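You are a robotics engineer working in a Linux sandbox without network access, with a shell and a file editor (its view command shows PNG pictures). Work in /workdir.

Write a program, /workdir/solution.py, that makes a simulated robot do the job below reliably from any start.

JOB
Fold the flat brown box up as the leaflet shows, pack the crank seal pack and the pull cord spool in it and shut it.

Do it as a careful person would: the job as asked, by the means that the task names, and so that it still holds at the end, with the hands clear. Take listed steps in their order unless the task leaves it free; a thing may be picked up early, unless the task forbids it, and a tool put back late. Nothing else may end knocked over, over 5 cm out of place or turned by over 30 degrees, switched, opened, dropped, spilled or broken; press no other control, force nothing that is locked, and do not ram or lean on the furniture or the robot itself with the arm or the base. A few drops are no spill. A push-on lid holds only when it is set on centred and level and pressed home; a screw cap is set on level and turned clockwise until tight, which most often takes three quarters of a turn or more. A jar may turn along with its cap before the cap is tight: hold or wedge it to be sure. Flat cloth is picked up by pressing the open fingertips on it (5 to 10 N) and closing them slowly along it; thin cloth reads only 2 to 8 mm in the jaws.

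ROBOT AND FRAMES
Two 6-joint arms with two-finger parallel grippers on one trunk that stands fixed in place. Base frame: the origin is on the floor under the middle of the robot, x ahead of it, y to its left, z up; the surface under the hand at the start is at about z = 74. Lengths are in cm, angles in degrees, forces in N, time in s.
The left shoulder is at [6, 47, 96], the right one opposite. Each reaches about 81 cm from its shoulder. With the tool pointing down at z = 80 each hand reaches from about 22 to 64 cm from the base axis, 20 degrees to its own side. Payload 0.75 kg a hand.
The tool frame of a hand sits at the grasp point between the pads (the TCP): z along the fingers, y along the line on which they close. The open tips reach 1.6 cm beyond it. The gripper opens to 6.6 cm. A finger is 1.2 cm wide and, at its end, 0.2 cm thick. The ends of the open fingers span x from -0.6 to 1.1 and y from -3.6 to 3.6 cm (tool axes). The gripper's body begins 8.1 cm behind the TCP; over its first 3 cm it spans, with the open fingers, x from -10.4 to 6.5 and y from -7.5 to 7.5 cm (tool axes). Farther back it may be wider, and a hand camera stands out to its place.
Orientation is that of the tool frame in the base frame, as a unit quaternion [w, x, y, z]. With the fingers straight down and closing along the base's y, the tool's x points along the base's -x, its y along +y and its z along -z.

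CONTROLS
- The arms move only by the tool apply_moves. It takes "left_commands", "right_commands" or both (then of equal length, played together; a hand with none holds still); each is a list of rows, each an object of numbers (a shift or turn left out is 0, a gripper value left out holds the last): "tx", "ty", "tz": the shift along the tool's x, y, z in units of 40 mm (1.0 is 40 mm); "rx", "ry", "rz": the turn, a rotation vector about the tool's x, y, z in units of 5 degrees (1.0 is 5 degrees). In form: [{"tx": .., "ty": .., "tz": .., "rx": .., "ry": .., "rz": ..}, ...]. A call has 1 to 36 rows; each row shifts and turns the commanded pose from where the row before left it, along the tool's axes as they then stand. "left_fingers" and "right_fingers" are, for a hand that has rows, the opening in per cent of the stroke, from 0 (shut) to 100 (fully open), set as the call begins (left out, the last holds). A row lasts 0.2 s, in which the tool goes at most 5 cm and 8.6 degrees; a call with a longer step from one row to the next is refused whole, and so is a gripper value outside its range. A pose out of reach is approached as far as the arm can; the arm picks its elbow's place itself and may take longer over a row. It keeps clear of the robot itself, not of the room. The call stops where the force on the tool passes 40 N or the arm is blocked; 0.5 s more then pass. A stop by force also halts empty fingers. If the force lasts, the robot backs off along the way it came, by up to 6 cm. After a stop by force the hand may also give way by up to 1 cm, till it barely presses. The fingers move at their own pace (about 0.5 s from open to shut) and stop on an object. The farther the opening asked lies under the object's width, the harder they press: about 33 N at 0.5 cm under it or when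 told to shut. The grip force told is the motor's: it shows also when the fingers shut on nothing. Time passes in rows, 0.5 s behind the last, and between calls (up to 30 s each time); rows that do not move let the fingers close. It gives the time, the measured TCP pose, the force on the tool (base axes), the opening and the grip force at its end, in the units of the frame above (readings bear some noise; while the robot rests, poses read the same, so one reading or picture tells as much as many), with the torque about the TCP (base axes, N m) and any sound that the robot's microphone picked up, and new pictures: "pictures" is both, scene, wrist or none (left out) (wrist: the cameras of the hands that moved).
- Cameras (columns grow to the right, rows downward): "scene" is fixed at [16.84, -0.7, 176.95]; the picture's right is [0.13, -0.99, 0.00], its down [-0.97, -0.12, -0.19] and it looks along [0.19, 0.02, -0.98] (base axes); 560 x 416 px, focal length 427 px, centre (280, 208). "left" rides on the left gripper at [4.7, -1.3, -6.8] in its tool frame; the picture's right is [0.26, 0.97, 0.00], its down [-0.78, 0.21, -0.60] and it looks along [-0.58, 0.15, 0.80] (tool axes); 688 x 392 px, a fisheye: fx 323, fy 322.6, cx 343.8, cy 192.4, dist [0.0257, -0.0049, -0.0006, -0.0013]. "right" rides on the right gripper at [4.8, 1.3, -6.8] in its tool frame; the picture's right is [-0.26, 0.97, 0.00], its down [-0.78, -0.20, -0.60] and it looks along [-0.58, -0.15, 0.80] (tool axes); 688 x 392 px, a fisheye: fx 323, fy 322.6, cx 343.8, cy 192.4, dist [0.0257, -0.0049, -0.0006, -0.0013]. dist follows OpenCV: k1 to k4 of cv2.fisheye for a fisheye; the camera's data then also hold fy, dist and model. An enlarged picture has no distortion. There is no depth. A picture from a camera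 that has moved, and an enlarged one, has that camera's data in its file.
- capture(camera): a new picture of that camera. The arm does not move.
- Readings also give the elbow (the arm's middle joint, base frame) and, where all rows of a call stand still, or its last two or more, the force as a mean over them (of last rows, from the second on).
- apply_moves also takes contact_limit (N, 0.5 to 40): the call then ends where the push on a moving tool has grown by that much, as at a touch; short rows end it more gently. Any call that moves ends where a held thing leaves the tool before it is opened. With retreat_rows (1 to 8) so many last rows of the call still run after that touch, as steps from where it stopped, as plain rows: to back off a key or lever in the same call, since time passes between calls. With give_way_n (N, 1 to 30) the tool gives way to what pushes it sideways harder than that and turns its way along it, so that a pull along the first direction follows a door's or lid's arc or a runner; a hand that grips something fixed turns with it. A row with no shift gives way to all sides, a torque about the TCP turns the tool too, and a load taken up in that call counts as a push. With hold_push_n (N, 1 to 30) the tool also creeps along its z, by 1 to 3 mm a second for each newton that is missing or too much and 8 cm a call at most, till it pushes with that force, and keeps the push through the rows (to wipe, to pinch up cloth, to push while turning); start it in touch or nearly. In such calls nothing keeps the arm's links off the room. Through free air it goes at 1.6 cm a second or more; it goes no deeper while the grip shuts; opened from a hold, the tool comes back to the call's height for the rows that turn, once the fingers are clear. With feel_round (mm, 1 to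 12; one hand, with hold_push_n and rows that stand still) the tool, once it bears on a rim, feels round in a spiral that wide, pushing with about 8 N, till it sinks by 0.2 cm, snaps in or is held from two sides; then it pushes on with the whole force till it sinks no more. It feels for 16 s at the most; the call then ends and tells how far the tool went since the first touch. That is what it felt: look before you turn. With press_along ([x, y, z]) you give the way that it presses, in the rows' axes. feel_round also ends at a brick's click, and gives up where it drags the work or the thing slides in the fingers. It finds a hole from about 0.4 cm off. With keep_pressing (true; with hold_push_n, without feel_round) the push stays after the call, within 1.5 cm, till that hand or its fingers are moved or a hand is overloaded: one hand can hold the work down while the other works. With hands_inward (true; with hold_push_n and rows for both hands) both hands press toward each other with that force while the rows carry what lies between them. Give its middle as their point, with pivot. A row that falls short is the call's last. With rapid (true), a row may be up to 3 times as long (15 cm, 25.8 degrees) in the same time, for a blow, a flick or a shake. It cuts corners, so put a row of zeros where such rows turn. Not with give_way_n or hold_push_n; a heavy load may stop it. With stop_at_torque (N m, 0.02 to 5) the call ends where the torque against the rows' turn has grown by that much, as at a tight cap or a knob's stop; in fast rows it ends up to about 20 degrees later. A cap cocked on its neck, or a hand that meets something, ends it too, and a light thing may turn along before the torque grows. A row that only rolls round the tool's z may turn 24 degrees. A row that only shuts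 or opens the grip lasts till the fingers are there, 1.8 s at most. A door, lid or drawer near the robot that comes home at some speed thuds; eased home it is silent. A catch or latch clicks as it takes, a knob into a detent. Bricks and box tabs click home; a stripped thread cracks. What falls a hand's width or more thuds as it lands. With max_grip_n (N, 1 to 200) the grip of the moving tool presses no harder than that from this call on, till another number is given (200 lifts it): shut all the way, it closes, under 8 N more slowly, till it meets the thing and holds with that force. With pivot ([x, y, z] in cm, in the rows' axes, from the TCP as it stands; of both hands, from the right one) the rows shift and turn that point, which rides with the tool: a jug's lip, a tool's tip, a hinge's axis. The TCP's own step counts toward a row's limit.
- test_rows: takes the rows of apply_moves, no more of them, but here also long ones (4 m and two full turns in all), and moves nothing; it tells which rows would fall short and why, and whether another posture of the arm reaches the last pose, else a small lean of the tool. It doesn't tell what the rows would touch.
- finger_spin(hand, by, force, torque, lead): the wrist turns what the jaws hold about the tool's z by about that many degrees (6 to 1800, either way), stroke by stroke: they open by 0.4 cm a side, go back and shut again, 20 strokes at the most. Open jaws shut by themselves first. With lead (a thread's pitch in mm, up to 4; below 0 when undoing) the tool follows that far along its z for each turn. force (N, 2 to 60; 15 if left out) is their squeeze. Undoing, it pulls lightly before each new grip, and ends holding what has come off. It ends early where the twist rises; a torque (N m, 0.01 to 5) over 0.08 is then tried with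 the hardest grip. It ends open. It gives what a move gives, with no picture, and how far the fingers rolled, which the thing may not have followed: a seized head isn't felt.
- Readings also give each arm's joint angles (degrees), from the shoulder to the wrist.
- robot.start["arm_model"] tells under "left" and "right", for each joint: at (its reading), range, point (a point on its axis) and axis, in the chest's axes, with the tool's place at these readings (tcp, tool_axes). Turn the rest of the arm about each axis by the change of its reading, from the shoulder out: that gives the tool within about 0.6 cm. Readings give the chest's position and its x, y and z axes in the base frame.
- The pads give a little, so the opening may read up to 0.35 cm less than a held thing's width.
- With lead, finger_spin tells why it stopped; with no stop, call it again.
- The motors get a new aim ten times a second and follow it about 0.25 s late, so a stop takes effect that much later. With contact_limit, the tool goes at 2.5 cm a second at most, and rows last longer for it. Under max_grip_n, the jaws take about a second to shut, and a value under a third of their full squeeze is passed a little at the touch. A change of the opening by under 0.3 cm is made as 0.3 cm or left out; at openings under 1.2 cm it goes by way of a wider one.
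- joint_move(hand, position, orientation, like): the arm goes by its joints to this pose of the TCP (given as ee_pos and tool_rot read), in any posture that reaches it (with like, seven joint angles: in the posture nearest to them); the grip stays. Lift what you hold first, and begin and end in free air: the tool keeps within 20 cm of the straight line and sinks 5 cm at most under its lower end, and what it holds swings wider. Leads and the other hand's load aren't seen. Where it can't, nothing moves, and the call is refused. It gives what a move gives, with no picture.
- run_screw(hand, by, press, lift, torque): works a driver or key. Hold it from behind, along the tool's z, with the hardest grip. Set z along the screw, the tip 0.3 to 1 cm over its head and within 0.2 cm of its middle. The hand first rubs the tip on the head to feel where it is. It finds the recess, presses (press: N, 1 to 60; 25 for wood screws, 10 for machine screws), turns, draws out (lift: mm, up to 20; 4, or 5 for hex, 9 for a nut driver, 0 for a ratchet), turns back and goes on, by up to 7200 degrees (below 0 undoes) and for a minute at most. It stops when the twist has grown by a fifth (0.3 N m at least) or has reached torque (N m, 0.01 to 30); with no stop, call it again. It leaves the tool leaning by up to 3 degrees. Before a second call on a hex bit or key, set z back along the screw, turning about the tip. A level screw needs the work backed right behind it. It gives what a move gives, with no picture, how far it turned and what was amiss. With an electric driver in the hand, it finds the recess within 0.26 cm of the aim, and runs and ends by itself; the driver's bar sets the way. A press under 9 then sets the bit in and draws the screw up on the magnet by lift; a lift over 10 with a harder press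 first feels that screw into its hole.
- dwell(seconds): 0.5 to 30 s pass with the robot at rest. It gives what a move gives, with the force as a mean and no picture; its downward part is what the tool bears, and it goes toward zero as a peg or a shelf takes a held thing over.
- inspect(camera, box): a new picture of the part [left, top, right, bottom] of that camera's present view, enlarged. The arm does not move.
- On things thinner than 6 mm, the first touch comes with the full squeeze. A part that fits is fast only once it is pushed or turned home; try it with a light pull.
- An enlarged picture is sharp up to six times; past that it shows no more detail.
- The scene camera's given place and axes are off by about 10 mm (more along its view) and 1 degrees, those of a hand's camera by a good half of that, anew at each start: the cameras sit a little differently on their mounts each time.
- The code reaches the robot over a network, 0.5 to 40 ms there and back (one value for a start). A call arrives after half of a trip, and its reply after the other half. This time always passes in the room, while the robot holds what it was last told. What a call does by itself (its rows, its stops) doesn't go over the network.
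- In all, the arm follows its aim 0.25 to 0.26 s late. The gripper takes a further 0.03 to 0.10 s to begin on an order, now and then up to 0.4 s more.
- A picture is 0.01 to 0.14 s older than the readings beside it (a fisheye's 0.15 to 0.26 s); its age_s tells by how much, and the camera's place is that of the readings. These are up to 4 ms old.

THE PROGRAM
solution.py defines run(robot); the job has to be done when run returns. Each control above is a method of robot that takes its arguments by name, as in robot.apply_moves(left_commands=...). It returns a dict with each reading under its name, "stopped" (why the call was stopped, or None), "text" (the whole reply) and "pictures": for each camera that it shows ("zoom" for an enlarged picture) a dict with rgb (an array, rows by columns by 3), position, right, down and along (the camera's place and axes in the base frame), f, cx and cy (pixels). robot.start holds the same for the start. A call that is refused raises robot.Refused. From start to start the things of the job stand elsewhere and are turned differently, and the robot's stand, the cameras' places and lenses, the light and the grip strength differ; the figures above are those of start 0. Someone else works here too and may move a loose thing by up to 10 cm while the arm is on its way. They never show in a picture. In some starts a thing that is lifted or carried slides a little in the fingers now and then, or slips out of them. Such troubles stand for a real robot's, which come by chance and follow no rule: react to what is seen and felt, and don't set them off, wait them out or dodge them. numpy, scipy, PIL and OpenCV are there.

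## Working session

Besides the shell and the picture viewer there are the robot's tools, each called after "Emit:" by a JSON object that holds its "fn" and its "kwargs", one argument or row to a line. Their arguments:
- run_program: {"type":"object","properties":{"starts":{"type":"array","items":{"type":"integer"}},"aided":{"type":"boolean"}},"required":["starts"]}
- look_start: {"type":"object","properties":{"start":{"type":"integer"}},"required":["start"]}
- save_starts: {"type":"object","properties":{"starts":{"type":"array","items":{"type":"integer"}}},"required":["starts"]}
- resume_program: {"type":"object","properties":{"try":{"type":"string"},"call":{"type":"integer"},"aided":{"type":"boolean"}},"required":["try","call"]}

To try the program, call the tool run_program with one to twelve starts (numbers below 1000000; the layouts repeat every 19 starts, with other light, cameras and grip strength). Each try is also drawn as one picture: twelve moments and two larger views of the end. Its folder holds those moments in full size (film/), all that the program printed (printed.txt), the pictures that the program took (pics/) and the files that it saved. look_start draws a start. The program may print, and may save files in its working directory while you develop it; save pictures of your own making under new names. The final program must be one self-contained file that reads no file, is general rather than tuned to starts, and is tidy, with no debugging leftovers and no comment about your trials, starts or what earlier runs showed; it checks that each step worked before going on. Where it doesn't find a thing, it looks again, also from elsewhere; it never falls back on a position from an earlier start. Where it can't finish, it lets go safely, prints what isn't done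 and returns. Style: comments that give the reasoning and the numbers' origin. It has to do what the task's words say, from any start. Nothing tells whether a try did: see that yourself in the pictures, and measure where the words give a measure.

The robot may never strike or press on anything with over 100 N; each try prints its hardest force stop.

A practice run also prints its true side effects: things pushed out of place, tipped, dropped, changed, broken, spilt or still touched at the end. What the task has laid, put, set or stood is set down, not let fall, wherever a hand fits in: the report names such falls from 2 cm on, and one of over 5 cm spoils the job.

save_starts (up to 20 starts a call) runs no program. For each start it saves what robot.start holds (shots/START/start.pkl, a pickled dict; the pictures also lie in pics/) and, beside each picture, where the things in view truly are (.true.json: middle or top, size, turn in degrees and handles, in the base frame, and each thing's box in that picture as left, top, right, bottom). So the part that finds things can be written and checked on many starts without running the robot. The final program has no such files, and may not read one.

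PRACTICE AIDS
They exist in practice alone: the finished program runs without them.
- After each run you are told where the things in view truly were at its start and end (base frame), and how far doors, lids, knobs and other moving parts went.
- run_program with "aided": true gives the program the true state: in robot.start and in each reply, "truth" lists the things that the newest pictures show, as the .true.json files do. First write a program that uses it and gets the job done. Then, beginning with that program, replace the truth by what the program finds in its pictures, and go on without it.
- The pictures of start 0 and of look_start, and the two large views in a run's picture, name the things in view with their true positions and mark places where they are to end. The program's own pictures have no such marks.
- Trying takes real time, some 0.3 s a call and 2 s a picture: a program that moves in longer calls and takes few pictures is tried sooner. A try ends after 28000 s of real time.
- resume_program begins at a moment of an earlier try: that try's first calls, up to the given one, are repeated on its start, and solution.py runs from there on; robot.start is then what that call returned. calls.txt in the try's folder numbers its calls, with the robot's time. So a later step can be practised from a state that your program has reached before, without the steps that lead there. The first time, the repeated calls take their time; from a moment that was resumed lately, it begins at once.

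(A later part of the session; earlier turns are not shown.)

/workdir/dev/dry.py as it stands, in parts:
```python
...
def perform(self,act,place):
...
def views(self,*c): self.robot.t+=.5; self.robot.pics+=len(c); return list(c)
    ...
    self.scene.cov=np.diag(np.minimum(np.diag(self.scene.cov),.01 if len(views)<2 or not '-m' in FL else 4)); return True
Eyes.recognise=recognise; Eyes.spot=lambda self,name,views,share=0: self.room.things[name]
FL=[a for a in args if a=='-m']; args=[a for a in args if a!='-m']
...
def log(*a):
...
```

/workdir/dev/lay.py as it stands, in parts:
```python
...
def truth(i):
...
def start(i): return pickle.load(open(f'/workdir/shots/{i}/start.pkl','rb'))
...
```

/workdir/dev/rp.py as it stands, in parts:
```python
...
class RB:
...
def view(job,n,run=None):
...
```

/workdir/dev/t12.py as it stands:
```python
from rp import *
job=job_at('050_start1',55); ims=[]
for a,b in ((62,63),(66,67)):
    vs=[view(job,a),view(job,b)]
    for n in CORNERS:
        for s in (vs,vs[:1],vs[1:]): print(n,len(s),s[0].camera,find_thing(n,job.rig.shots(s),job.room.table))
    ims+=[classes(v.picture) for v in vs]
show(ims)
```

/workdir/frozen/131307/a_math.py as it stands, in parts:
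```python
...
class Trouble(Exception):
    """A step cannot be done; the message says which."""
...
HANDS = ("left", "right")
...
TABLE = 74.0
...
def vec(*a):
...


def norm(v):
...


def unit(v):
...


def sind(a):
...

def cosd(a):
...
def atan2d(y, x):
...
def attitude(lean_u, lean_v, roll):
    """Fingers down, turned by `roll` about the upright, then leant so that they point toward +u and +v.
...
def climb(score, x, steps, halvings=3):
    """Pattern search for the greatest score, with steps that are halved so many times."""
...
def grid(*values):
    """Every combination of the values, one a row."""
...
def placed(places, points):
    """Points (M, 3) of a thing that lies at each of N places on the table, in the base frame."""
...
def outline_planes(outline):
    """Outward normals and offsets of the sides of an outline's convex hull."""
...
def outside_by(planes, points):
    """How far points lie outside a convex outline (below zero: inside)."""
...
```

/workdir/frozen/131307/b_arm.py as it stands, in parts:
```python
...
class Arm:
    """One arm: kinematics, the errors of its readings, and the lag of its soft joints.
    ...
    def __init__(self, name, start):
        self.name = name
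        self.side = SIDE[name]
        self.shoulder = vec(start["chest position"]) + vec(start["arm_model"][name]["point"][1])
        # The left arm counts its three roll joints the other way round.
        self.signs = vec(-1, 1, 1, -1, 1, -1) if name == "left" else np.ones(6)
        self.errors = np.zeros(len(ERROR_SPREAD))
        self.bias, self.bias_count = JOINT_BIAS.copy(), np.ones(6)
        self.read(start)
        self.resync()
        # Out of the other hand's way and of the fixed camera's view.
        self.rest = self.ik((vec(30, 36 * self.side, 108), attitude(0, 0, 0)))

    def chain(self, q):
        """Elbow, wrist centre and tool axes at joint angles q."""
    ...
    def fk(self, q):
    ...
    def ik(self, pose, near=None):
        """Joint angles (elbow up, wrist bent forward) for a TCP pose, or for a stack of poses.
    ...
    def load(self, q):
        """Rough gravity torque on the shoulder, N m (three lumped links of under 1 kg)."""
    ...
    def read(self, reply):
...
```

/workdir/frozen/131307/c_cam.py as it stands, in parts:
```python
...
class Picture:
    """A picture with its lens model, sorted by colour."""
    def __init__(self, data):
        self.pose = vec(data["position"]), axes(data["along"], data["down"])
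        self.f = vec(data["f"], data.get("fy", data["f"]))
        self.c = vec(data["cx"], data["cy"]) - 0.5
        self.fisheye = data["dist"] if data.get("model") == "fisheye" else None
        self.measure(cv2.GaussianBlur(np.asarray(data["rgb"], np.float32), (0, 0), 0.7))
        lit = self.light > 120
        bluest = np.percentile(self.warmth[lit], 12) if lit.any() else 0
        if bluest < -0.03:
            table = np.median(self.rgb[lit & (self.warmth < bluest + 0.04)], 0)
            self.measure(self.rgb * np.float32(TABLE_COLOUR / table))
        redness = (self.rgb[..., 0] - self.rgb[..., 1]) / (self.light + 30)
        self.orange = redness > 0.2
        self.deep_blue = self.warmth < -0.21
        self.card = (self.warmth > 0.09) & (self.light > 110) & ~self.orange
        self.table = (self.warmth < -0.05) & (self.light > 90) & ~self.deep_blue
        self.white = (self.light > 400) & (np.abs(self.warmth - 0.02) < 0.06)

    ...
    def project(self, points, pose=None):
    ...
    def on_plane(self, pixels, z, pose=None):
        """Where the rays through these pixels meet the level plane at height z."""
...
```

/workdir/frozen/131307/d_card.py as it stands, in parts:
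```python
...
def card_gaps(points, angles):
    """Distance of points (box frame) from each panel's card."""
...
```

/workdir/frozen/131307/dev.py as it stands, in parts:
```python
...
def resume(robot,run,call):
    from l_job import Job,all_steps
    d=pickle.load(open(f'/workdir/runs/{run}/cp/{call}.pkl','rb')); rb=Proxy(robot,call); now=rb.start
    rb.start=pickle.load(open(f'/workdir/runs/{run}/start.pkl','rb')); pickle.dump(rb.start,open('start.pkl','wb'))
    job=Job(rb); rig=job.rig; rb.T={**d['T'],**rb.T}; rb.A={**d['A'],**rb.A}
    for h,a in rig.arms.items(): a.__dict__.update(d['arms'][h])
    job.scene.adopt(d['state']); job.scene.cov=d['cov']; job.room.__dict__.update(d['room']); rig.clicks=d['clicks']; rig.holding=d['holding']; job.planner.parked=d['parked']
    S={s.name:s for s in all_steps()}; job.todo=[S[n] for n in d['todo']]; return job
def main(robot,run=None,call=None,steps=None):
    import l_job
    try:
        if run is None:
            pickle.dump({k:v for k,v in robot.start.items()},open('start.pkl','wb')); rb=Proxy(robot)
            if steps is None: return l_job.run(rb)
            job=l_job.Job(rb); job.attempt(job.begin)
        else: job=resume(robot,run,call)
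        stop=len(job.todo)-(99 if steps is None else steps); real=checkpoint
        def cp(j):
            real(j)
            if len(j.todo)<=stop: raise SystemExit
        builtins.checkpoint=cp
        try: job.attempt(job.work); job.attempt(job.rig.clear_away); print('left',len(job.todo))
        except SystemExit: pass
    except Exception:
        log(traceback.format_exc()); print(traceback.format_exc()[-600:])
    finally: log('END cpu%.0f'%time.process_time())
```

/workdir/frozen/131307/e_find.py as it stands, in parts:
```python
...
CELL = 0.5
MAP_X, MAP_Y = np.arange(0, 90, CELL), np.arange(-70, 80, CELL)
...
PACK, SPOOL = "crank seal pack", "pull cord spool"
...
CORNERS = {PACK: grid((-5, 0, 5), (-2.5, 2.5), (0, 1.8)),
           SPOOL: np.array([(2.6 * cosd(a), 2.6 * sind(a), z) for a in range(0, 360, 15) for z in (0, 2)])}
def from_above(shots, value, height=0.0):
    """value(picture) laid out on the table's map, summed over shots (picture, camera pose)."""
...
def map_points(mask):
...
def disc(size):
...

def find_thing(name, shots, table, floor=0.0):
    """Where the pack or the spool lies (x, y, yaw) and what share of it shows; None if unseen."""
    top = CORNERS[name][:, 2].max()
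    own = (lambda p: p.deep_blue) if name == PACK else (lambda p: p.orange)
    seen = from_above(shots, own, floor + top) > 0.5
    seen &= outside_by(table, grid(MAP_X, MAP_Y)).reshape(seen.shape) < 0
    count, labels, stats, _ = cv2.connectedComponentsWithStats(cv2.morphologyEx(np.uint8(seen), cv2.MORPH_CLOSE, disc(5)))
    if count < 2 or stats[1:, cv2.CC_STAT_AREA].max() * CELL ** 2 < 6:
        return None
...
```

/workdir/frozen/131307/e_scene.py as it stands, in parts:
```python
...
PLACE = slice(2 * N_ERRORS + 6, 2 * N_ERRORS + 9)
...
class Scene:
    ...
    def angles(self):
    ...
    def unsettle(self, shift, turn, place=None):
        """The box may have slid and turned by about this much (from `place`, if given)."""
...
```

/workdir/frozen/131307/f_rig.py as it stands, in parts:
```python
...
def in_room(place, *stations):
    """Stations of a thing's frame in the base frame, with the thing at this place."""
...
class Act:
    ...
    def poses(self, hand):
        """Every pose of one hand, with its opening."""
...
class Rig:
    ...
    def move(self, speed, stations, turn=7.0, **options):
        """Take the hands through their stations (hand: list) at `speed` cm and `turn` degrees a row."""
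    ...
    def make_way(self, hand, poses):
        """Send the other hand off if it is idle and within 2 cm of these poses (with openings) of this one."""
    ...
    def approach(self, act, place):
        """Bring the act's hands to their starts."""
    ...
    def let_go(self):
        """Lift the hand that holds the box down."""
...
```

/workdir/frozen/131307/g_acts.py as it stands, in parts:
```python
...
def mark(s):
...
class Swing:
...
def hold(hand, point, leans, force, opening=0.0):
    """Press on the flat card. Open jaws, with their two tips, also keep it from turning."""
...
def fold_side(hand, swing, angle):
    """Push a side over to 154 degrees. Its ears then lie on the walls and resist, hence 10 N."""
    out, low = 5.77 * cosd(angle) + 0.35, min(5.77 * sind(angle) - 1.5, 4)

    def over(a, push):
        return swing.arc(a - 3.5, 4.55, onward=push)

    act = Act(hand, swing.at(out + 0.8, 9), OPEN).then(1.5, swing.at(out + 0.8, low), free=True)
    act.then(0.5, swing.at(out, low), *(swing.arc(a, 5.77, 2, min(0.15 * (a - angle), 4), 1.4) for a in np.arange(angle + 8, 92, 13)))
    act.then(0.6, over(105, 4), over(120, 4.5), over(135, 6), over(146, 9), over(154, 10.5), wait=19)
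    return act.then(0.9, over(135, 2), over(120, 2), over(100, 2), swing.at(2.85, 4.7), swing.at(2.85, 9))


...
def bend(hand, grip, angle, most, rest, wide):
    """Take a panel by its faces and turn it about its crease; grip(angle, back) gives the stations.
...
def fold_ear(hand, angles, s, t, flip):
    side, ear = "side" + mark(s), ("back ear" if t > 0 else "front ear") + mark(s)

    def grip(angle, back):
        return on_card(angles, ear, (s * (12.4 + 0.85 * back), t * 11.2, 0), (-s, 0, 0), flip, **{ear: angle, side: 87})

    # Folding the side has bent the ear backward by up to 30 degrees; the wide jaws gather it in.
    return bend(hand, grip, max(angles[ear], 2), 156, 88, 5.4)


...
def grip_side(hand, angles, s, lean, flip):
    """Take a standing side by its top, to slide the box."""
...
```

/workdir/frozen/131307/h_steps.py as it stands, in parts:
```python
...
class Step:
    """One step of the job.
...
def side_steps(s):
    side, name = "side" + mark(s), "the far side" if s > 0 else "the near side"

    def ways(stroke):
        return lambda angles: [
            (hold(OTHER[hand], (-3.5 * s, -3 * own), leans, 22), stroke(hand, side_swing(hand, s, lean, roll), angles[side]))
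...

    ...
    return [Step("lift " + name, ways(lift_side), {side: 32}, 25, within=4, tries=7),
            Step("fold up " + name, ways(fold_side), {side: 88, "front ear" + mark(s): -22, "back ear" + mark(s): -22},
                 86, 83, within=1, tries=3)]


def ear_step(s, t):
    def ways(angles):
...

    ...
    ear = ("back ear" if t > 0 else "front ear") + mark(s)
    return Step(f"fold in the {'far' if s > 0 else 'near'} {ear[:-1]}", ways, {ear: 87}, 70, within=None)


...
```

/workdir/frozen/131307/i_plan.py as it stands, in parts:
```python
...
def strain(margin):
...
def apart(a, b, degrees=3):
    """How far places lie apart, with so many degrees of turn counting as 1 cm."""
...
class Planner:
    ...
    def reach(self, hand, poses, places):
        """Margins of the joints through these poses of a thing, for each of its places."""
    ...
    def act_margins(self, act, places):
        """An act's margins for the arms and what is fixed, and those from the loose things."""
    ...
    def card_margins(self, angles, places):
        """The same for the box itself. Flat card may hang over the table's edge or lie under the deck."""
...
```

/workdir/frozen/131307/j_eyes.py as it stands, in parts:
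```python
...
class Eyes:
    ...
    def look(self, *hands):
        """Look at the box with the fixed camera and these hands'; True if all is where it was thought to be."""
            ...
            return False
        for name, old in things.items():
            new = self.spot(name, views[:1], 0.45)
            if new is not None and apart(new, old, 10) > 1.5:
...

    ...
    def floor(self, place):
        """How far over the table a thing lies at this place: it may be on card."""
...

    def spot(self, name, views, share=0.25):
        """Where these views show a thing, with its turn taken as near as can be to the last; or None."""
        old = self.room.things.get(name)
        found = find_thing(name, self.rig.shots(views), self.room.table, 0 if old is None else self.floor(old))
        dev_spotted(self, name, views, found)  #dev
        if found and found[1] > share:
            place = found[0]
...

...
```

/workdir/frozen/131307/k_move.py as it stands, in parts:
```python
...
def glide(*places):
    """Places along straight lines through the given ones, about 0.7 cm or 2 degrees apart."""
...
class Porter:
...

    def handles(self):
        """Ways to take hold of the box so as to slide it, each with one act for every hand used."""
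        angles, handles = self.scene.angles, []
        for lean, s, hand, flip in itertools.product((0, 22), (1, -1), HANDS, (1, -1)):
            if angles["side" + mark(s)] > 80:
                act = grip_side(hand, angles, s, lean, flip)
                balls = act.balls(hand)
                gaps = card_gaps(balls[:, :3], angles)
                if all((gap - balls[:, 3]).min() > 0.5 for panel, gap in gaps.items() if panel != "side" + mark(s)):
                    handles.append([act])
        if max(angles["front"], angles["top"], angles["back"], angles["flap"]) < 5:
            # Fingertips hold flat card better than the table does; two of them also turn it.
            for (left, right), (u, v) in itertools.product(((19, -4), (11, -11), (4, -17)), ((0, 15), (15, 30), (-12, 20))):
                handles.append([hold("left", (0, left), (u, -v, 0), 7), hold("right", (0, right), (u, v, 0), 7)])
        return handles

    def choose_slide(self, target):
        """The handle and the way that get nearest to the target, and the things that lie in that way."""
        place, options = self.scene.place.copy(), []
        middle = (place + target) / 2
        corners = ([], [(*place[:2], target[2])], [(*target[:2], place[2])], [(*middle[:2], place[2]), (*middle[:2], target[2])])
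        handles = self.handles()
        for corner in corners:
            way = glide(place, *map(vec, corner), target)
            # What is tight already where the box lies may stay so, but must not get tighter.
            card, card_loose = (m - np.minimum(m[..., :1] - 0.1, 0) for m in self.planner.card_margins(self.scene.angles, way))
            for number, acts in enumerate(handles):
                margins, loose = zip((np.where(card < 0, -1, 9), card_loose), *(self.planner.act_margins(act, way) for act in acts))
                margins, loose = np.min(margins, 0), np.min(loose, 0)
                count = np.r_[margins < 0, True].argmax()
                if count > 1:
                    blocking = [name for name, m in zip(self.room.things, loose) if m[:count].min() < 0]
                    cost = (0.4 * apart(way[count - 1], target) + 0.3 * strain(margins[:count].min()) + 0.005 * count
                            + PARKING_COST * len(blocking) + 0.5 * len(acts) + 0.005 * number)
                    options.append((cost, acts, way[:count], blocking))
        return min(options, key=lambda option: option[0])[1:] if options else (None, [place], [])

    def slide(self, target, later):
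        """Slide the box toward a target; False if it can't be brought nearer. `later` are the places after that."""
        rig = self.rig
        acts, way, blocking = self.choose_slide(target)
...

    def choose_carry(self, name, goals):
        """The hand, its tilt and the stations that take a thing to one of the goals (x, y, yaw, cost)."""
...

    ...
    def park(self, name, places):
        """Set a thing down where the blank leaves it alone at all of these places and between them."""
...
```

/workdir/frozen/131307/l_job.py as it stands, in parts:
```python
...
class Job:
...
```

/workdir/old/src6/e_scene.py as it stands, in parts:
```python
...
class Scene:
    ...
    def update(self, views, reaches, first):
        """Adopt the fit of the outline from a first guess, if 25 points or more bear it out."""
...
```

```bash
cd /workdir && python3 - <<'E'
import re
def sub(f,a,b,n=1):
    s=open('src/'+f).read(); assert s.count(a)>=1,(f,a); open('src/'+f,'w').write(s.replace(a,b) if n==0 else s.replace(a,b,n))
sub('c_cam.py',"""        redness = (self.rgb[..., 0] - self.rgb[..., 1]) / (self.light + 30)
        self.orange = redness > 0.2
""","""        # Red over green is under 0.1 on card and over 0.16 on the spool, even where that shines.
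        self.orange = (self.rgb[..., 0] - self.rgb[..., 1]) / (self.light + 30) > 0.135
""")
sub('b_arm.py',"""        # Out of the other hand's way and of the fixed camera's view.
        self.rest = self.ik((vec(30, 36 * self.side, 108), attitude(0, 0, 0)))
""","""        # The hand rests beside the work or over the robot's deck: where it least hides the table
        # from the fixed camera.
        eye = vec(start["pictures"]["scene"]["position"])
        sight = unit(vec(38, 0, TABLE) - eye)
        rests = [self.ik((vec(x, y * self.side, 108), attitude(0, 0, roll * self.side))) for x, y, roll in ((30, 36, 0), (11, 22, -60))]
        self.rest = max(rests, key=lambda q: norm(np.cross(self.chain(q)[1] - eye, sight)))
""")
s=open('src/e_find.py').read(); i=s.index('def find_thing')
s=s[:i]+'''def find_thing(name, shots, table, floor=0.0, last=None):
    """Where the pack or the spool lies (x, y, yaw) and what share of it shows; None if unseen.

    `last` is where it was: where part of it is hidden, it is taken to be as near there as can be.
    """
    top = CORNERS[name][:, 2].max()
    own = (lambda p: p.deep_blue) if name == PACK else (lambda p: p.orange)
    seen = from_above(shots, own, floor + top) > 0.5
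    seen &= outside_by(table, grid(MAP_X, MAP_Y)).reshape(seen.shape) < 0
    count, labels, stats, _ = cv2.connectedComponentsWithStats(cv2.morphologyEx(np.uint8(seen), cv2.MORPH_CLOSE, disc(5)))
    # The pack's print is white and its top shines. Of the spool only the top flange is taken,
    # since the cord below it has the colour of card.
    colours = [own(p) | (name == PACK) & (p.light > 380) & (p.warmth < 0.08) for p, _ in shots]
    values = [np.where(c, 1.0, -1.0 * (p.table | p.card)) for c, (p, _) in zip(colours, shots)]
    corners = CORNERS[name][(CORNERS[name][:, 2] == top) | (name == PACK)] + (0, 0, floor)

    def cover(place):
        """For each shot, the mean value over the thing's outline, and that outline's area."""
        found = []
        for (picture, pose), image in zip(shots, values):
            pixels = picture.project(placed(place[None], corners)[0], pose)
            mask = np.zeros(image.shape, np.uint8)
            cv2.fillConvexPoly(mask, cv2.convexHull(np.int32(np.round(pixels.clip(-1e4, 1e4) * 16))), 1, shift=4)
            area = max(cv2.contourArea(cv2.convexHull(np.float32(pixels))), 20)
            found.append((image[mask > 0].sum() / area, min(area, 3000)))
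        return np.array(found).T

    def score(place):
        shares, areas = cover(place)
        turn = 0 if last is None else (place[2] - last[2] + 90) % 180 - 90
        away = 0 if last is None else min(norm(np.r_[place[:2] - last[:2], (name == PACK) * turn / 10]), 3)
        return shares @ areas / areas.sum() - 0.02 * away

    seeds = [] if last is None else [last]
    for label in 1 + np.argsort(-stats[1:, cv2.CC_STAT_AREA])[:2]:
        if stats[label, cv2.CC_STAT_AREA] * CELL ** 2 > 5:
            blob = map_points(labels == label)
            longest = np.linalg.eigh(np.cov(blob.T))[1][:, 1]
            seeds.append((*blob.mean(0), atan2d(longest[1], longest[0])))
    if count < 2 or not seeds:
        return None
    place = max((climb(score, seed, (0.8, 0.8, 8 * (name == PACK)), 4) for seed in seeds), key=score)
    return place, cover(place)[0].max()
'''
open('src/e_find.py','w').write(s)
sub('j_eyes.py',"0 if old is None else self.floor(old))","0 if old is None else self.floor(old), old)")
sub('j_eyes.py',"share=0.25","share=0.45")
sub('j_eyes.py',"self.spot(name, views[:1], 0.45)","self.spot(name, views[:1])")
sub('j_eyes.py',"def spot(self, name, views, share=0.45):","def spot(self, name, views):")
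sub('j_eyes.py',"found[1] > share","found[1] > 0.45")
sub('g_acts.py',"over(154, 10.5), wait=19)","over(154, 10.5), wait=32)")
sub('g_acts.py',"""    # Folding the side has bent the ear backward by up to 30 degrees; the wide jaws gather it in.
    return bend(hand, grip, max(angles[ear], 2), 156, 88, 5.4)""","""    # Folding the side has bent the ear backward; the open jaws gather in 20 degrees of that.
    return bend(hand, grip, max(angles[ear], min(angles[ear] + 20, 2)), 156, 88, 6)""")
sub('h_steps.py',"""    return Step(f"fold in the {'far' if s > 0 else 'near'} {ear[:-1]}", ways, {ear: 87}, 70, within=None)""","""    return Step(f"fold in the {'far' if s > 0 else 'near'} {ear[:-1]}", ways, {ear: 87, "side" + mark(s): 87}, 70, within=None)""")
sub('h_steps.py',"""{side: 88, "front ear" + mark(s): -22, "back ear" + mark(s): -22}""","""{side: 89, "front ear" + mark(s): -30, "back ear" + mark(s): -30}""")
sub('k_move.py',"""            for (left, right), (u, v) in itertools.product(((19, -4), (11, -11), (4, -17)), ((0, 15), (15, 30), (-12, 20))):
                handles.append([hold("left", (0, left), (u, -v, 0), 7), hold("right", (0, right), (u, v, 0), 7)])
""","""            leans = (0, 15), (15, 30), (-12, 20), (25, 48)
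            for (left, right), (u, v), (a, b) in itertools.product(((19, -4), (11, -11), (4, -17)), leans, leans):
                handles.append([hold("left", (0, left), (u, -v, 0), 7), hold("right", (0, right), (a, b, 0), 7)])
""")
sub('k_move.py',"""            for number, acts in enumerate(handles):
                margins, loose = zip((np.where(card < 0, -1, 9), card_loose), *(self.planner.act_margins(act, way) for act in acts))
""","""            known = {act: self.planner.act_margins(act, way) for act in set().union(*handles)}
            for number, acts in enumerate(handles):
                margins, loose = zip((np.where(card < 0, -1, 9), card_loose), *map(known.get, acts))
""")
sub('k_move.py',"0.005 * number)","0.002 * number)")
sub('dev.py',"""        else: job=resume(robot,run,call)
""","""        else:
            if not isinstance(run,str):
                T=lambda r,c: float([l.split()[1] for l in open(f'/workdir/runs/{r}/calls.txt') if l.split()[0]==str(c)][0])
                run,call=min(run,key=lambda rc: abs(T(*rc)-robot.start['time_s']))
            job=resume(robot,run,call)
""")
sub('dev.py',"a.__dict__.update(d['arms'][h])","a.__dict__.update({k:v for k,v in d['arms'][h].items() if k!='rest'})")
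E
sed -i 's/Eyes.spot=lambda self,name,views,share=0/Eyes.spot=lambda self,name,views/' dev/dry.py
cd dev && python3 t12.py && cat > t15.py <<'E'
from rp import *
import lay
L=pickle.load(open('/workdir/dev/layouts0.pkl','rb'))
for i in range(19):
    st=lay.start(i); T=lay.truth(i); p=Picture(st['pictures']['scene']); o=[]
    tb=outline_planes(vec((18,-45),(70,-45),(70,60),(18,60)))
    for n in CORNERS:
        f=find_thing(n,[(p,p.pose)],tb); o.append(f and (np.round(f[0]-(*T[n]['centre'][:2],T[n]['yaw']),1),round(float(f[1]),2)))
    print(i,*o,[np.round(Arm(h,st).fk(Arm(h,st).rest)[0][0]) for h in HANDS])
print(Arm('left',lay.start(1)).rest,Arm('right',lay.start(14)).rest)
E
python3 t15.py; python3 dry.py 2 4 1 | cut -c1-170
```

```text
crank seal pack 2 scene (array([ 30.49, -31.32, 175.05]), np.float64(0.6722220890074267))
crank seal pack 1 scene (array([ 30.51, -31.3 , 178.16]), np.float64(0.6098190326942698))
crank seal pack 1 left (array([ 30.27, -31.38, 177.69]), np.float64(0.679984718143367))
pull cord spool 2 scene (array([  74.25,  -51.11, -179.06]), np.float64(1.1922985303643845))
pull cord spool 1 scene (array([  74.25,  -51.11, -179.06]), np.float64(1.1922985303643845))
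pull cord spool 1 left (array([ 34.55, -17.72,  95.45]), np.float64(0.3334297907655158))
crank seal pack 2 scene (array([ 30.16, -31.32, 178.7 ]), np.float64(0.8105544502086959))
crank seal pack 1 scene None
crank seal pack 1 left (array([ 30.14, -31.18, 181.22]), np.float64(0.7998257598829908))
pull cord spool 2 scene (array([ 34.58, -17.73,  86.06]), np.float64(1.0214962472994178))
pull cord spool 1 scene (array([  77.39,  -51.07, -179.33]), np.float64(1.2446928896215361))
pull cord spool 1 left (array([ 34.61, -17.74,  86.98]), np.float64(1.0192610379401774))
0 (array([  1. ,   1.8, 181.2]), 0.62) (array([  1.2,   2.2, 278.4]), 0.2) [np.float64(30.0), np.float64(30.0)]
1 (array([ -0.8,   0.5, 183.2]), 0.68) (array([ -0.5,   1.1, 151. ]), 1.04) [np.float64(11.0), np.float64(30.0)]
2 (array([  -0.8,    2.2, -179.1]), 0.85) (array([  -0.8,    2.4, -236.2]), 1.13) [np.float64(30.0), np.float64(30.0)]
3 None (array([   0.1,    1.4, -301.1]), 0.62) [np.float64(30.0), np.float64(30.0)]
4 (array([ 2.4, -2.5, -1.5]), 0.4) (array([  1.8,  -1.9, 112. ]), 1.09) [np.float64(30.0), np.float64(30.0)]
5 (array([   2.7,   -0.7, -360.2]), 0.51) (array([  2.2,  -0.5, 238.1]), 1.08) [np.float64(30.0), np.float64(30.0)]
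6 (array([-0.4, -1.1, -1.1]), 0.74) (array([  -0.3,   -1.3, -194.7]), 1.07) [np.float64(30.0), np.float64(30.0)]
7 None (array([ -0.9,   1. , -19.2]), 1.06) [np.float64(30.0), np.float64(30.0)]
8 (array([ -1.2,   0.9, 170.1]), 0.5) (array([ 15.5, -26.6,  43.8]), 1.22) [np.float64(11.0), np.float64(30.0)]
9 (array([  1.4,  -0.4, 178.5]), 0.77) (array([  0.2,   0.1, 205.1]), 1.09) [np.float64(30.0), np.float64(30.0)]
10 (array([-0.2, -0.2,  0.1]), 0.71) (array([ -0.4,   0.3, -14.3]), 1.06) [np.float64(11.0), np.float64(30.0)]
11 (array([  1.2,   1.2, 179.5]), 0.86) (array([1.1, 0.8, 0.6]), 1.08) [np.float64(30.0), np.float64(30.0)]
12 (array([ -0.7,  -0.2, 180.2]), 0.67) None [np.float64(30.0), np.float64(30.0)]
13 (array([-0.6, -1.6,  0. ]), 0.85) (array([ -0.8,  -0.8, 135.6]), 1.07) [np.float64(30.0), np.float64(30.0)]
14 (array([-0.3, -1.8, -2.8]), 0.67) (array([ -0.8,  -3. , -23.1]), 1.03) [np.float64(30.0), np.float64(11.0)]
15 (array([ -0.6,  -2.5, 180.4]), 0.84) (array([-1.1, -2.2, 13. ]), 1.03) [np.float64(30.0), np.float64(30.0)]
16 (array([ 0.8, -2.5,  0.4]), 0.73) (array([  0.8,  -2.4, 161.7]), 1.06) [np.float64(30.0), np.float64(30.0)]
17 (array([  -0.9,   -2.3, -179.8]), 0.79) (array([ -1. ,  -2.2, 145.3]), 1.07) [np.float64(30.0), np.float64(30.0)]
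18 (array([ 1.7, -1.9, -1.1]), 0.87) (array([  1.9,  -1.9, 236. ]), 1.08) [np.float64(30.0), np.float64(30.0)]
[-78.69 -19.59 106.34   0.    93.25 -18.69] [ 78.71 -19.63 106.33   0.    93.29  18.71]
== 2 [44.1 25.6 21. ] [array([28.1, -4.4, 32. ]), array([52.5, -3.3, 89. ])]
Trouble: no place found for the box from which to lift the far side
Trouble: no place found for the box from which to lift the far side
Trouble: no place found for the box from which to lift the far side
Trouble: no place found for the box from which to lift the far side
Trouble: no place found for the box from which to lift the far side
Trouble: no place found for the box from which to lift the far side
Trouble: no place found for the box from which to lift the far side
  CARRY crank seal pack right 15 [28.1 -4.4 32. ] [ 59. -21.  60.]
  SLIDE [44.1 25.6 21. ] -> [36.5 14.   7.5] [44.1 25.6 21. ] 1 None []
  SLIDE [44.1 25.6 21. ] -> [33.5 14.  22.5] [44.1 25.6 21. ] 1 None []
  SLIDE [44.1 25.6 21. ] -> [33.5 16.   7.5] [44.1 25.6 21. ] 1 None []
  SLIDE [44.1 25.6 21. ] -> [35. 12. 15.] [44.1 25.6 21. ] 1 None []
  SLIDE [44.1 25.6 21. ] -> [30.5 16.  15. ] [44.1 25.6 21. ] 1 None []
  SLIDE [44.1 25.6 21. ] -> [36.5 14.  -7.5] [44.1 25.6 21. ] 1 None []
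  SLIDE [44.1 25.6 21. ] -> [36.5 16.  15. ] [44.1 25.6 21. ] 1 None []
  SLIDE [44.1 25.6 21. ] -> [30.5 14.  22.5] [44.1 25.6 21. ] 1 None []
  SLIDE [44.1 25.6 21. ] -> [39.5 14.   0. ] [44.1 25.6 21. ] 1 None []
  SLIDE [44.1 25.6 21. ] -> [32. 12. 15.] [44.1 25.6 21. ] 1 None []
  SLIDE [44.1 25.6 21. ] -> [33.5 16.  -7.5] [44.1 25.6 21. ] 1 None []
  SLIDE [44.1 25.6 21. ] -> [32. 12. 30.] [44.1 25.6 21. ] 1 None []
  SLIDE [44.1 25.6 21. ] -> [33.5 14.   0. ] [44.1 25.6 21. ] 1 None []
  TROUBLE no place found for the box from which to lift the far side
  SLIDE [44.1 25.6 21. ] -> [33.5 10.  22.5] [44.1 25.6 21. ] 1 None []
  SLIDE [44.1 25.6 21. ] -> [33.5 18.  15. ] [44.1 25.6 21. ] 1 None []
  SLIDE [44.1 25.6 21. ] -> [30.5 18.  22.5] [44.1 25.6 21. ] 1 None []
  SLIDE [44.1 25.6 21. ] -> [36.5 16.   0. ] [44.1 25.6 21. ] 1 None []
  SLIDE [44.1 25.6 21. ] -> [30.5 16.  30. ] [44.1 25.6 21. ] 1 None []
  SLIDE [44.1 25.6 21. ] -> [30.5 10.  22.5] [44.1 25.6 21. ] 1 None []
  SLIDE [44.1 25.6 21. ] -> [ 33.5  14.  -15. ] [44.1 25.6 21. ] 1 None []
  SLIDE [44.1 25.6 21. ] -> [30.5 14.  37.5] [44.1 25.6 21. ] 1 None []
  SLIDE [44.1 25.6 21. ] -> [30.5 10.  37.5] [44.1 25.6 21. ] 1 None []
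  SLIDE [44.1 25.6 21. ] -> [32.  8. 30.] [44.1 25.6 21. ] 1 None []
  SLIDE [44.1 25.6 21. ] -> [32. 18.  0.] [44.1 25.6 21. ] 1 None []
  SLIDE [44.1 25.6 21. ] -> [32.  8. 15.] [44.1 25.6 21. ] 1 None []
  SLIDE [44.1 25.6 21. ] -> [30.5 12.  45. ] [44.1 25.6 21. ] 1 None []
  SLIDE [44.1 25.6 21. ] -> [30.5  6.  22.5] [44.1 25.6 21. ] 1 None []
  TROUBLE no place found for the box from which to lift the far side
  SLIDE [44.1 25.6 21. ] -> [30.5  6.  37.5] [44.1 25.6 21. ] 1 None []
  SLIDE [44.1 25.6 21. ] -> [39.5 16.   7.5] [44.1 25.6 21. ] 1 None []
  SLIDE [44.1 25.6 21. ] -> [30.5 14.   7.5] [44.1 25.6 21. ] 1 None []
  SLIDE [44.1 25.6 21. ] -> [30.5  4.  30. ] [44.1 25.6 21. ] 1 None []
  SLIDE [44.1 25.6 21. ] -> [33.5 16.  30. ] [44.1 25.6 21. ] 1 None []
  SLIDE [44.1 25.6 21. ] -> [33.5 10.   7.5] [44.1 25.6 21. ] 1 None []
  SLIDE [44.1 25.6 21. ] -> [30.5  4.  45. ] [44.1 25.6 21. ] 1 None []
  SLIDE [44.1 25.6 21. ] -> [30.5  2.  22.5] [44.1 25.6 21. ] 1 None []
  SLIDE [44.1 25.6 21. ] -> [30.5  2.  37.5] [44.1 25.6 21. ] 1 None []
  SLIDE [44.1 25.6 21. ] -> [ 36.5  16.  -15. ] [44.1 25.6 21. ] 1 None []
  SLIDE [44.1 25.6 21. ] -> [30.5  0.  30. ] [44.1 25.6 21. ] 1 None []
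  SLIDE [44.1 25.6 21. ] -> [30.5  0.  45. ] [44.1 25.6 21. ] 1 None []
  SLIDE [44.1 25.6 21. ] -> [32.  -2.  22.5] [44.1 25.6 21. ] 1 None []
  SLIDE [44.1 25.6 21. ] -> [ 33.5  16.  -22.5] [44.1 25.6 21. ] 1 None []
  TROUBLE no place found for the box from which to lift the far side
  SLIDE [44.1 25.6 21. ] -> [33.5 14.  37.5] [44.1 25.6 21. ] 1 None []
  SLIDE [44.1 25.6 21. ] -> [ 30.5  10.  -30. ] [44.1 25.6 21. ] 1 None []
  SLIDE [44.1 25.6 21. ] -> [ 30.5  12.  -37.5] [44.1 25.6 21. ] 1 None []
  SLIDE [44.1 25.6 21. ] -> [ 33.5   8.  -30. ] [44.1 25.6 21. ] 1 None []
  SLIDE [44.1 25.6 21. ] -> [ 32.    6.  -22.5] [44.1 25.6 21. ] 1 None []
  SLIDE [44.1 25.6 21. ] -> [ 33.5  12.  -22.5] [44.1 25.6 21. ] 1 None []
  SLIDE [44.1 25.6 21. ] -> [30.5 -4.  30. ] [44.1 25.6 21. ] 1 None []
  SLIDE [44.1 25.6 21. ] -> [32.  0. 15.] [44.1 25.6 21. ] 1 None []
  SLIDE [44.1 25.6 21. ] -> [33.5 12.  -7.5] [44.1 25.6 21. ] 1 None []
  SLIDE [44.1 25.6 21. ] -> [29. 20. 15.] [44.1 25.6 21. ] 1 None []
  SLIDE [44.1 25.6 21. ] -> [ 33.5   4.  -30. ] [44.1 25.6 21. ] 1 None []
  SLIDE [44.1 25.6 21. ] -> [ 30.5   8.  -37.5] [44.1 25.6 21. ] 1 None []
  SLIDE [44.1 25.6 21. ] -> [ 33.5   2.  -22.5] [44.1 25.6 21. ] 1 None []
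  SLIDE [44.1 25.6 21. ] -> [29. 12. 15.] [44.1 25.6 21. ] 1 None []
  TROUBLE no place found for the box from which to lift the far side
  SLIDE [44.1 25.6 21. ] -> [33.5 12.  45. ] [44.1 25.6 21. ] 1 None []
  SLIDE [44.1 25.6 21. ] -> [32.  -6.  22.5] [44.1 25.6 21. ] 1 None []
  SLIDE [44.1 25.6 21. ] -> [29. 12. 30.] [44.1 25.6 21. ] 1 None []
  SLIDE [44.1 25.6 21. ] -> [ 30.5  10.  -45. ] [44.1 25.6 21. ] 1 None []
  SLIDE [44.1 25.6 21. ] -> [ 30.5   4.  -30. ] [44.1 25.6 21. ] 1 None []
  SLIDE [44.1 25.6 21. ] -> [30.5 -6.  37.5] [44.1 25.6 21. ] 1 None []
  SLIDE [44.1 25.6 21. ] -> [ 30.5   2.  -22.5] [44.1 25.6 21. ] 1 None []
  SLIDE [44.1 25.6 21. ] -> [ 33.5  14.  -30. ] [44.1 25.6 21. ] 1 None []
  SLIDE [44.1 25.6 21. ] -> [ 32.   4. -15.] [44.1 25.6 21. ] 1 None []
  SLIDE [44.1 25.6 21. ] -> [ 30.5  14.  -45. ] [44.1 25.6 21. ] 1 None []
  SLIDE [44.1 25.6 21. ] -> [ 33.5   0.  -15. ] [44.1 25.6 21. ] 1 None []
  SLIDE [44.1 25.6 21. ] -> [30.5  4.  15. ] [44.1 25.6 21. ] 1 None []
  SLIDE [44.1 25.6 21. ] -> [32. -4. 15.] [44.1 25.6 21. ] 1 None []
  SLIDE [44.1 25.6 21. ] -> [32. -8. 30.] [44.1 25.6 21. ] 1 None []
  TROUBLE no place found for the box from which to lift the far side
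  SLIDE [44.1 25.6 21. ] -> [39.5 16.  -7.5] [44.1 25.6 21. ] 1 None []
  SLIDE [44.1 25.6 21. ] -> [ 33.5   6.  -37.5] [44.1 25.6 21. ] 1 None []
  SLIDE [44.1 25.6 21. ] -> [ 30.5   6.  -45. ] [44.1 25.6 21. ] 1 None []
  SLIDE [44.1 25.6 21. ] -> [29.  8. 15.] [44.1 25.6 21. ] 1 None []
  SLIDE [44.1 25.6 21. ] -> [36.5 20.   7.5] [44.1 25.6 21. ] 1 None []
  SLIDE [44.1 25.6 21. ] -> [ 32.    2.  -37.5] [44.1 25.6 21. ] 1 None []
  SLIDE [44.1 25.6 21. ] -> [36.5 18.  22.5] [44.1 25.6 21. ] 1 None []
  SLIDE [44.1 25.6 21. ] -> [ 32.   0. -30.] [44.1 25.6 21. ] 1 None []
  SLIDE [44.1 25.6 21. ] -> [30.5 -8.  45. ] [44.1 25.6 21. ] 1 None []
  SLIDE [44.1 25.6 21. ] -> [29.  8. 30.] [44.1 25.6 21. ] 1 None []
  SLIDE [44.1 25.6 21. ] -> [ 32.   -2.  -22.5] [44.1 25.6 21. ] 1 None []
  SLIDE [44.1 25.6 21. ] -> [ 33.5 -10.   37.5] [44.1 25.6 21. ] 1 None []
  SLIDE [44.1 25.6 21. ] -> [29. 20. 30.] [44.1 25.6 21. ] 1 None []
  SLIDE [44.1 25.6 21. ] -> [ 29.    8.  -22.5] [44.1 25.6 21. ] 1 None []
  TROUBLE no place found for the box from which to lift the far side
  SLIDE [44.1 25.6 21. ] -> [ 33.5  10.  -37.5] [44.1 25.6 21. ] 1 None []
  SLIDE [44.1 25.6 21. ] -> [29.  -2.  22.5] [44.1 25.6 21. ] 1 None []
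  SLIDE [44.1 25.6 21. ] -> [29.  18.  37.5] [44.1 25.6 21. ] 1 None []
  SLIDE [44.1 25.6 21. ] -> [ 30.5 -10.   37.5] [44.1 25.6 21. ] 1 None []
  SLIDE [44.1 25.6 21. ] -> [39.5 18.  15. ] [44.1 25.6 21. ] 1 None []
  SLIDE [44.1 25.6 21. ] -> [ 33.5  -4.  -15. ] [44.1 25.6 21. ] 1 None []
  SLIDE [44.1 25.6 21. ] -> [36.5 16.  30. ] [44.1 25.6 21. ] 1 None []
  SLIDE [44.1 25.6 21. ] -> [33.5 20.  22.5] [44.1 25.6 21. ] 1 None []
  SLIDE [44.1 25.6 21. ] -> [ 33.5  10.  -15. ] [44.1 25.6 21. ] 1 None []
  SLIDE [44.1 25.6 21. ] -> [ 33.5  18.  -15. ] [44.1 25.6 21. ] 1 None []
  SLIDE [44.1 25.6 21. ] -> [32.  20.   7.5] [44.1 25.6 21. ] 1 None []
  SLIDE [44.1 25.6 21. ] -> [ 32. -12.  45.] [44.1 25.6 21. ] 1 None []
  SLIDE [44.1 25.6 21. ] -> [ 30.5   0.  -45. ] [44.1 25.6 21. ] 1 None []
  SLIDE [44.1 25.6 21. ] -> [ 30.5  -2.  -37.5] [44.1 25.6 21. ] 1 None []
  TROUBLE no place found for the box from which to lift the far side
FAIL Trouble('failed to lift the far side')
   left 21 calls 11 t 28 pics 12 cpu 73
== 4 [33.   7.2  9. ] [array([ 44. , -25.8,  48. ]), array([ 31.3, -23.2,  32. ])]
  SLIDE [33.   7.2  9. ] -> [36.5 16.  22.5] [36.5 16.  22.5] 16 [('left', array([8.76, 2.41, 6.5 ]))] []
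  SLIDE [36.5 16.  22.5] -> [38.   4.   7.5] [38.   4.   7.5] 20 [('left', array([-8.76,  1.59,  6.5 ]))] []
  SLIDE [38.   4.   7.5] -> [35.   0.  -7.5] [35.   0.  -7.5] 12 [('left', array([-8.98,  1.59,  6.49]))] []
  CARRY crank seal pack right 0 [ 44.  -25.8  48. ] [32.67  0.71 82.5 ]
  CARRY pull cord spool right -15 [ 31.3 -23.2 180. ] [ 38.89  -0.31 172.5 ]
  TIGHT pull cord spool hands 51.5 fixed -0.2 table 5.6 ['right']
  TIGHT pull cord spool hands 52.2 fixed -0.6 table 5.2 ['right']
   left 0 calls 244 t 606 pics 124 cpu 19
== 1 [32.  11.5  2. ] [array([ 30.2, -30.9,  -1. ]), array([ 34.4, -18.1, -73. ])]
  SLIDE [32.  11.5  2. ] -> [ 36.5   6.  -30. ] [ 36.5   6.  -30. ] 20 [('left', array([8.76, 2.98, 6.23]))] []
  SLIDE [ 36.5   6.  -30. ] -> [41.  6.  0.] [41.  6.  0.] 17 [('left', array([-8.76,  1.59,  6.5 ]))] ['pull cord spool']
  CARRY pull cord spool right 0 [ 34.4 -18.1   0. ] [ 41.5 -28.5   0. ]
  SLIDE [ 36.5   6.  -30. ] -> [38.  2.  0.] [38.  2.  0.] 17 [('left', array([-8.76,  1.59,  6.5 ]))] []
  CARRY crank seal pack right -15 [ 30.2 -30.9  -1. ] [ 35.6   2.4 -90. ]
  CARRY pull cord spool right -30 [ 41.5 -28.5 180. ] [ 41.9   2.2 180. ]
   left 0 calls 240 t 598 pics 121 cpu 28
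```

```bash
cd /workdir && python3 - <<'E'
def sub(f,a,b,n=1):
    s=open('src/'+f).read(); assert s.count(a)>=1,(f,a); open('src/'+f,'w').write(s.replace(a,b) if n==0 else s.replace(a,b,n))
s=open('src/e_find.py').read(); i=s.index('    top = CORNERS[name][:, 2].max()'); j=s.index('    def cover(place):')
s=s[:i]+'''    def own(picture):
        """The thing's colour, leaving out what lies beyond the table: wood is orange too."""
        mask = (picture.deep_blue if name == PACK else picture.orange).copy()
        mask[mask] = outside_by(table, picture.on_plane(np.argwhere(mask)[:, ::-1], TABLE, dict(shots)[picture])) < -1.5
        return mask

    top = CORNERS[name][:, 2].max()
    seen = cv2.morphologyEx(np.uint8(from_above(shots, own, floor + top) > 0.5), cv2.MORPH_CLOSE, disc(5))
    count, labels, stats, _ = cv2.connectedComponentsWithStats(seen)
    # The pack's print is white and its top shines. Of the spool only the top flange is taken,
    # since the cord below it has the colour of card.
    colours = [own(p) | (name == PACK) & (p.light > 380) & (p.warmth < 0.08) for p, _ in shots]
    values = [np.where(c, 1.0, -1.0 * (p.table | p.card)) for c, (p, _) in zip(colours, shots)]
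    corners = CORNERS[name][(CORNERS[name][:, 2] == top) | (name == PACK)] + (0, 0, floor)

'''+s[j:]
open('src/e_find.py','w').write(s)
E
cd dev && python3 t12.py | grep spool; cat > t16.py <<'E'
from rp import *
import lay
L=pickle.load(open('/workdir/dev/layouts0.pkl','rb')); l=L[2]
job=Job(RB(lay.start(2))); r=job.room; r.table,r.leaflet,r.things=l['table'],l['leaflet'],l['things']; job.scene.state[PLACE]=l['place']
P=l['place'][None]; print(r.leaflet, job.planner.card_margins(job.scene.angles,P))
for a in set().union(*job.porter.handles()):
    print(a.hand,a.poses(a.hand)[-1][0][0],a.poses(a.hand)[-1][0][1][:,2],job.planner.reach(a.hand,a.poses(a.hand),P),job.planner.act_margins(a,P)[0])
E
python3 t16.py | sort
```

```text
pull cord spool 2 scene (array([ 34.56, -17.7 ,  68.95]), np.float64(0.8294453111837591))
pull cord spool 1 scene (array([ 34.84, -17.36, 124.6 ]), np.float64(0.9022358907441266))
pull cord spool 1 left (array([ 34.55, -17.72,  95.45]), np.float64(0.3334297907655158))
pull cord spool 2 scene (array([ 34.58, -17.73,  86.06]), np.float64(1.0214962472994178))
pull cord spool 1 scene (array([ 34.95, -17.61,  78.85]), np.float64(1.0281396793452715))
pull cord spool 1 left (array([ 34.61, -17.74,  86.98]), np.float64(1.0192610379401774))
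       [6.05]]))
[60.97 40.3   2.4 ] (array([-0.08]), array([[8.49],
left [ 0.   11.82  1.73] [ 0.25 -0.49 -0.83] [2.58] [2.58]
left [ 0.   19.82  1.73] [ 0.25 -0.49 -0.83] [4.26] [4.26]
left [ 0.41 11.41  1.85] [ 0.   -0.26 -0.97] [4.] [4.]
left [ 0.41 19.41  1.85] [ 0.   -0.26 -0.97] [4.02] [4.02]
left [ 0.73 11.53  1.69] [-0.2  -0.34 -0.92] [7.85] [7.85]
left [ 0.73 19.53  1.69] [-0.2  -0.34 -0.92] [8.1] [6.21]
left [-0.23  5.22  1.39] [ 0.37 -0.72 -0.59] [4.83] [4.83]
left [-0.23 12.22  1.39] [ 0.37 -0.72 -0.59] [5.79] [5.79]
left [-0.23 20.22  1.39] [ 0.37 -0.72 -0.59] [5.19] [2.97]
left [0.   4.82 1.73] [ 0.25 -0.49 -0.83] [1.21] [1.21]
left [0.41 4.41 1.85] [ 0.   -0.26 -0.97] [4.54] [4.54]
left [0.73 4.53 1.69] [-0.2  -0.34 -0.92] [7.96] [7.96]
right [  0.   -11.82   1.73] [ 0.25  0.49 -0.83] [-2.33] [-2.33]
right [  0.   -17.82   1.73] [ 0.25  0.49 -0.83] [-2.28] [-2.28]
right [  0.41 -11.41   1.85] [ 0.    0.26 -0.97] [-1.9] [-1.9]
right [  0.41 -17.41   1.85] [ 0.    0.26 -0.97] [-1.84] [-1.84]
right [  0.73 -11.53   1.69] [-0.2   0.34 -0.92] [-2.17] [-2.17]
right [  0.73 -17.53   1.69] [-0.2   0.34 -0.92] [-2.13] [-2.13]
right [ -0.23 -12.22   1.39] [ 0.37  0.72 -0.59] [-2.89] [-2.89]
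right [ -0.23 -18.22   1.39] [ 0.37  0.72 -0.59] [-1.65] [-1.65]
right [ 0.   -4.82  1.73] [ 0.25  0.49 -0.83] [-2.39] [-2.39]
right [ 0.41 -4.41  1.85] [ 0.    0.26 -0.97] [-1.98] [-1.98]
right [ 0.73 -4.53  1.69] [-0.2   0.34 -0.92] [-2.23] [-2.23]
right [-0.23 -5.22  1.39] [ 0.37  0.72 -0.59] [-3.49] [-3.49]
```

```bash
cd /workdir && python3 - <<'E'
s=open('src/k_move.py').read(); i=s.index('    def handles(self):'); j=s.index('    def choose_carry(')
s=s[:i]+'''    def handles(self):
        """Acts that take hold of the box so as to slide it, the best first."""
        angles, handles = self.scene.angles, []
        for lean, s, hand, flip in itertools.product((0, 22), (1, -1), HANDS, (1, -1)):
            if angles["side" + mark(s)] > 80:
                act = grip_side(hand, angles, s, lean, flip)
                balls = act.balls(hand)
                gaps = card_gaps(balls[:, :3], angles)
                if all((gap - balls[:, 3]).min() > 0.5 for panel, gap in gaps.items() if panel != "side" + mark(s)):
                    handles.append(act)
        if max(angles["front"], angles["top"], angles["back"], angles["flap"]) < 5:
            # Fingertips hold flat card better than the table does; with the jaws open they also turn it.
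            for v, lean, (hand, own), turn in itertools.product((2, 17), (10, 30), SIDE.items(), (45, 0, 90)):
                act = hold(hand, (0, v), (lean * cosd(turn), -lean * own * sind(turn), -own * turn), 14, OPEN)
                balls = act.balls(hand)
                gaps = card_gaps(balls[:, :3], angles)
                if all((gaps[panel] - balls[:, 3]).min() > 0.5 for panel in ("side+", "side-") if angles[panel] > 5):
                    handles.append(act)
        return handles

    def choose_slide(self, target):
        """The handle and the way that get nearest to the target, and the things that lie in that way."""
        place, options = self.scene.place.copy(), []
        middle = (place + target) / 2
        corners = ([], [(*place[:2], target[2])], [(*target[:2], place[2])], [(*middle[:2], place[2]), (*middle[:2], target[2])])
        handles = self.handles()
        for corner in corners:
            way = glide(place, *map(vec, corner), target)
            # What is tight already where the box lies may stay so, but must not get tighter.
            card, card_loose = (m - np.minimum(m[..., :1] - 0.1, 0) for m in self.planner.card_margins(self.scene.angles, way))
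            for number, act in enumerate(handles):
                margins, loose = self.planner.act_margins(act, way)
                count = np.r_[np.minimum(margins, card) < 0, True].argmax()
                if count > 1:
                    blocking = [name for name, m in zip(self.room.things, np.minimum(loose, card_loose)) if m[:count].min() < 0]
                    cost = (0.4 * apart(way[count - 1], target) + 0.3 * strain(margins[:count].min()) + 0.005 * count
                            + PARKING_COST * len(blocking) + 0.01 * number + 0.3 * act.last[1].any())
                    options.append((cost, act, way[:count], blocking))
        return min(options, key=lambda option: option[0])[1:] if options else (None, [place], [])

    def slide(self, target, later):
        """Slide the box toward a target; False if it can't be brought nearer. `later` are the places after that."""
        rig = self.rig
        act, way, blocking = self.choose_slide(target)
        log("SLIDE", self.scene.place, "->", target, way[-1], len(way), act and (act.hand, act.last[0][0]), blocking)  #dev
        if apart(way[-1], target) > max(apart(way[0], target) - 2, 0.1):
            return False
        if blocking:
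            self.park(blocking[0], [*way[::4], *later])
            return True
        rig.let_go()
        rig.make_way(act.hand, [(in_room(place, act.last)[0][0], OPEN) for place in way[::2]])
        rig.approach(act, way[0])
        if not self.eyes.look(act.hand):
            return True
        way += np.linspace(1, 0, len(way))[:, None] * (self.scene.place - way[0])
        rig.perform(act, way[0])
        poses, pushes = zip(*(in_room(place, act.last)[0] for place in way))
        # Pressed card takes about 4 N along the way; a gripped box next to nothing.
        stations = [(pose, push + 4 * push.any() * unit(pose[0] - before[0] + 1e-6))
                    for before, pose, push in zip(poses, poses[1:], pushes[1:])]
        arrived = rig.move(5, {act.hand: stations})
        self.scene.unsettle(1, 3, way[-1] if arrived else None)
        if not arrived:
            raise Trouble("sliding the box was stopped")
        start, opening = act.starts[act.hand]
        rig.move(1, {act.hand: [(poses[-1], np.zeros(3))]}, fingers={act.hand: opening}, wait=2)
        rig.move(1.5, {act.hand: in_room(way[-1], start)})
        self.eyes.look(act.hand)
        return True

'''+s[j:]
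open('src/k_move.py','w').write(s)
E
python3 dev/dry.py 2 0 | cut -c1-170 | head -30
```

```text
== 2 [44.1 25.6 21. ] [array([28.1, -4.4, 32. ]), array([52.5, -3.3, 89. ])]
  CARRY crank seal pack right 15 [28.1 -4.4 32. ] [ 59. -21.  60.]
  SLIDE [44.1 25.6 21. ] -> [36.5 14.   7.5] [36.5 14.   7.5] 22 ('left', array([0.09, 1.91, 1.95])) []
  SLIDE [36.5 14.   7.5] -> [39.5 -8.  15. ] [39.5 -8.  15. ] 33 ('left', array([8.76, 2.98, 6.23])) ['pull cord spool']
  CARRY pull cord spool right -30 [ 52.5  -3.3 240. ] [ 24.  -23.5 300. ]
  SLIDE [36.5 14.   7.5] -> [ 39.5  -2.  -22.5] [ 39.5  -2.  -22.5] 29 ('left', array([0.09, 1.91, 1.95])) []
  SLIDE [ 39.5  -2.  -22.5] -> [35.   2.  -7.5] [35.   2.  -7.5] 13 ('left', array([-8.98,  1.59,  6.49])) []
  CARRY crank seal pack right -15 [ 59. -21. 240.] [ 32.67   2.71 262.5 ]
  CARRY pull cord spool right -15 [ 24.  -23.5 180. ] [ 38.89   1.69 172.5 ]
  TIGHT pull cord spool hands 52.2 fixed -0.4 table 5.6 ['right']
  TIGHT pull cord spool hands 53.1 fixed -0.9 table 5.2 ['right']
   left 0 calls 254 t 631 pics 128 cpu 53
== 0 [31.1 10.9 -3. ] [array([  32.3,  -23.6, -144. ]), array([  52.4,  -24.4, -159. ])]
  SLIDE [31.1 10.9 -3. ] -> [ 38.   4. -30.] [ 38.   4. -30.] 20 ('left', array([0.09, 1.91, 1.95])) []
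  SLIDE [ 38.   4. -30.] -> [41.  6.  0.] [41.  6.  0.] 17 ('left', array([-8.76,  1.59,  6.5 ])) []
  SLIDE [41.  6.  0.] -> [39.5 -4.   0. ] [39.5 -4.   0. ] 16 ('left', array([-8.98,  1.59,  6.49])) []
  CARRY crank seal pack right 0 [ 32.3 -23.6  36. ] [37.1 -3.6 90. ]
  CARRY pull cord spool right 15 [ 52.4 -24.4   0. ] [43.4 -3.8  0. ]
   left 0 calls 240 t 589 pics 122 cpu 27
```

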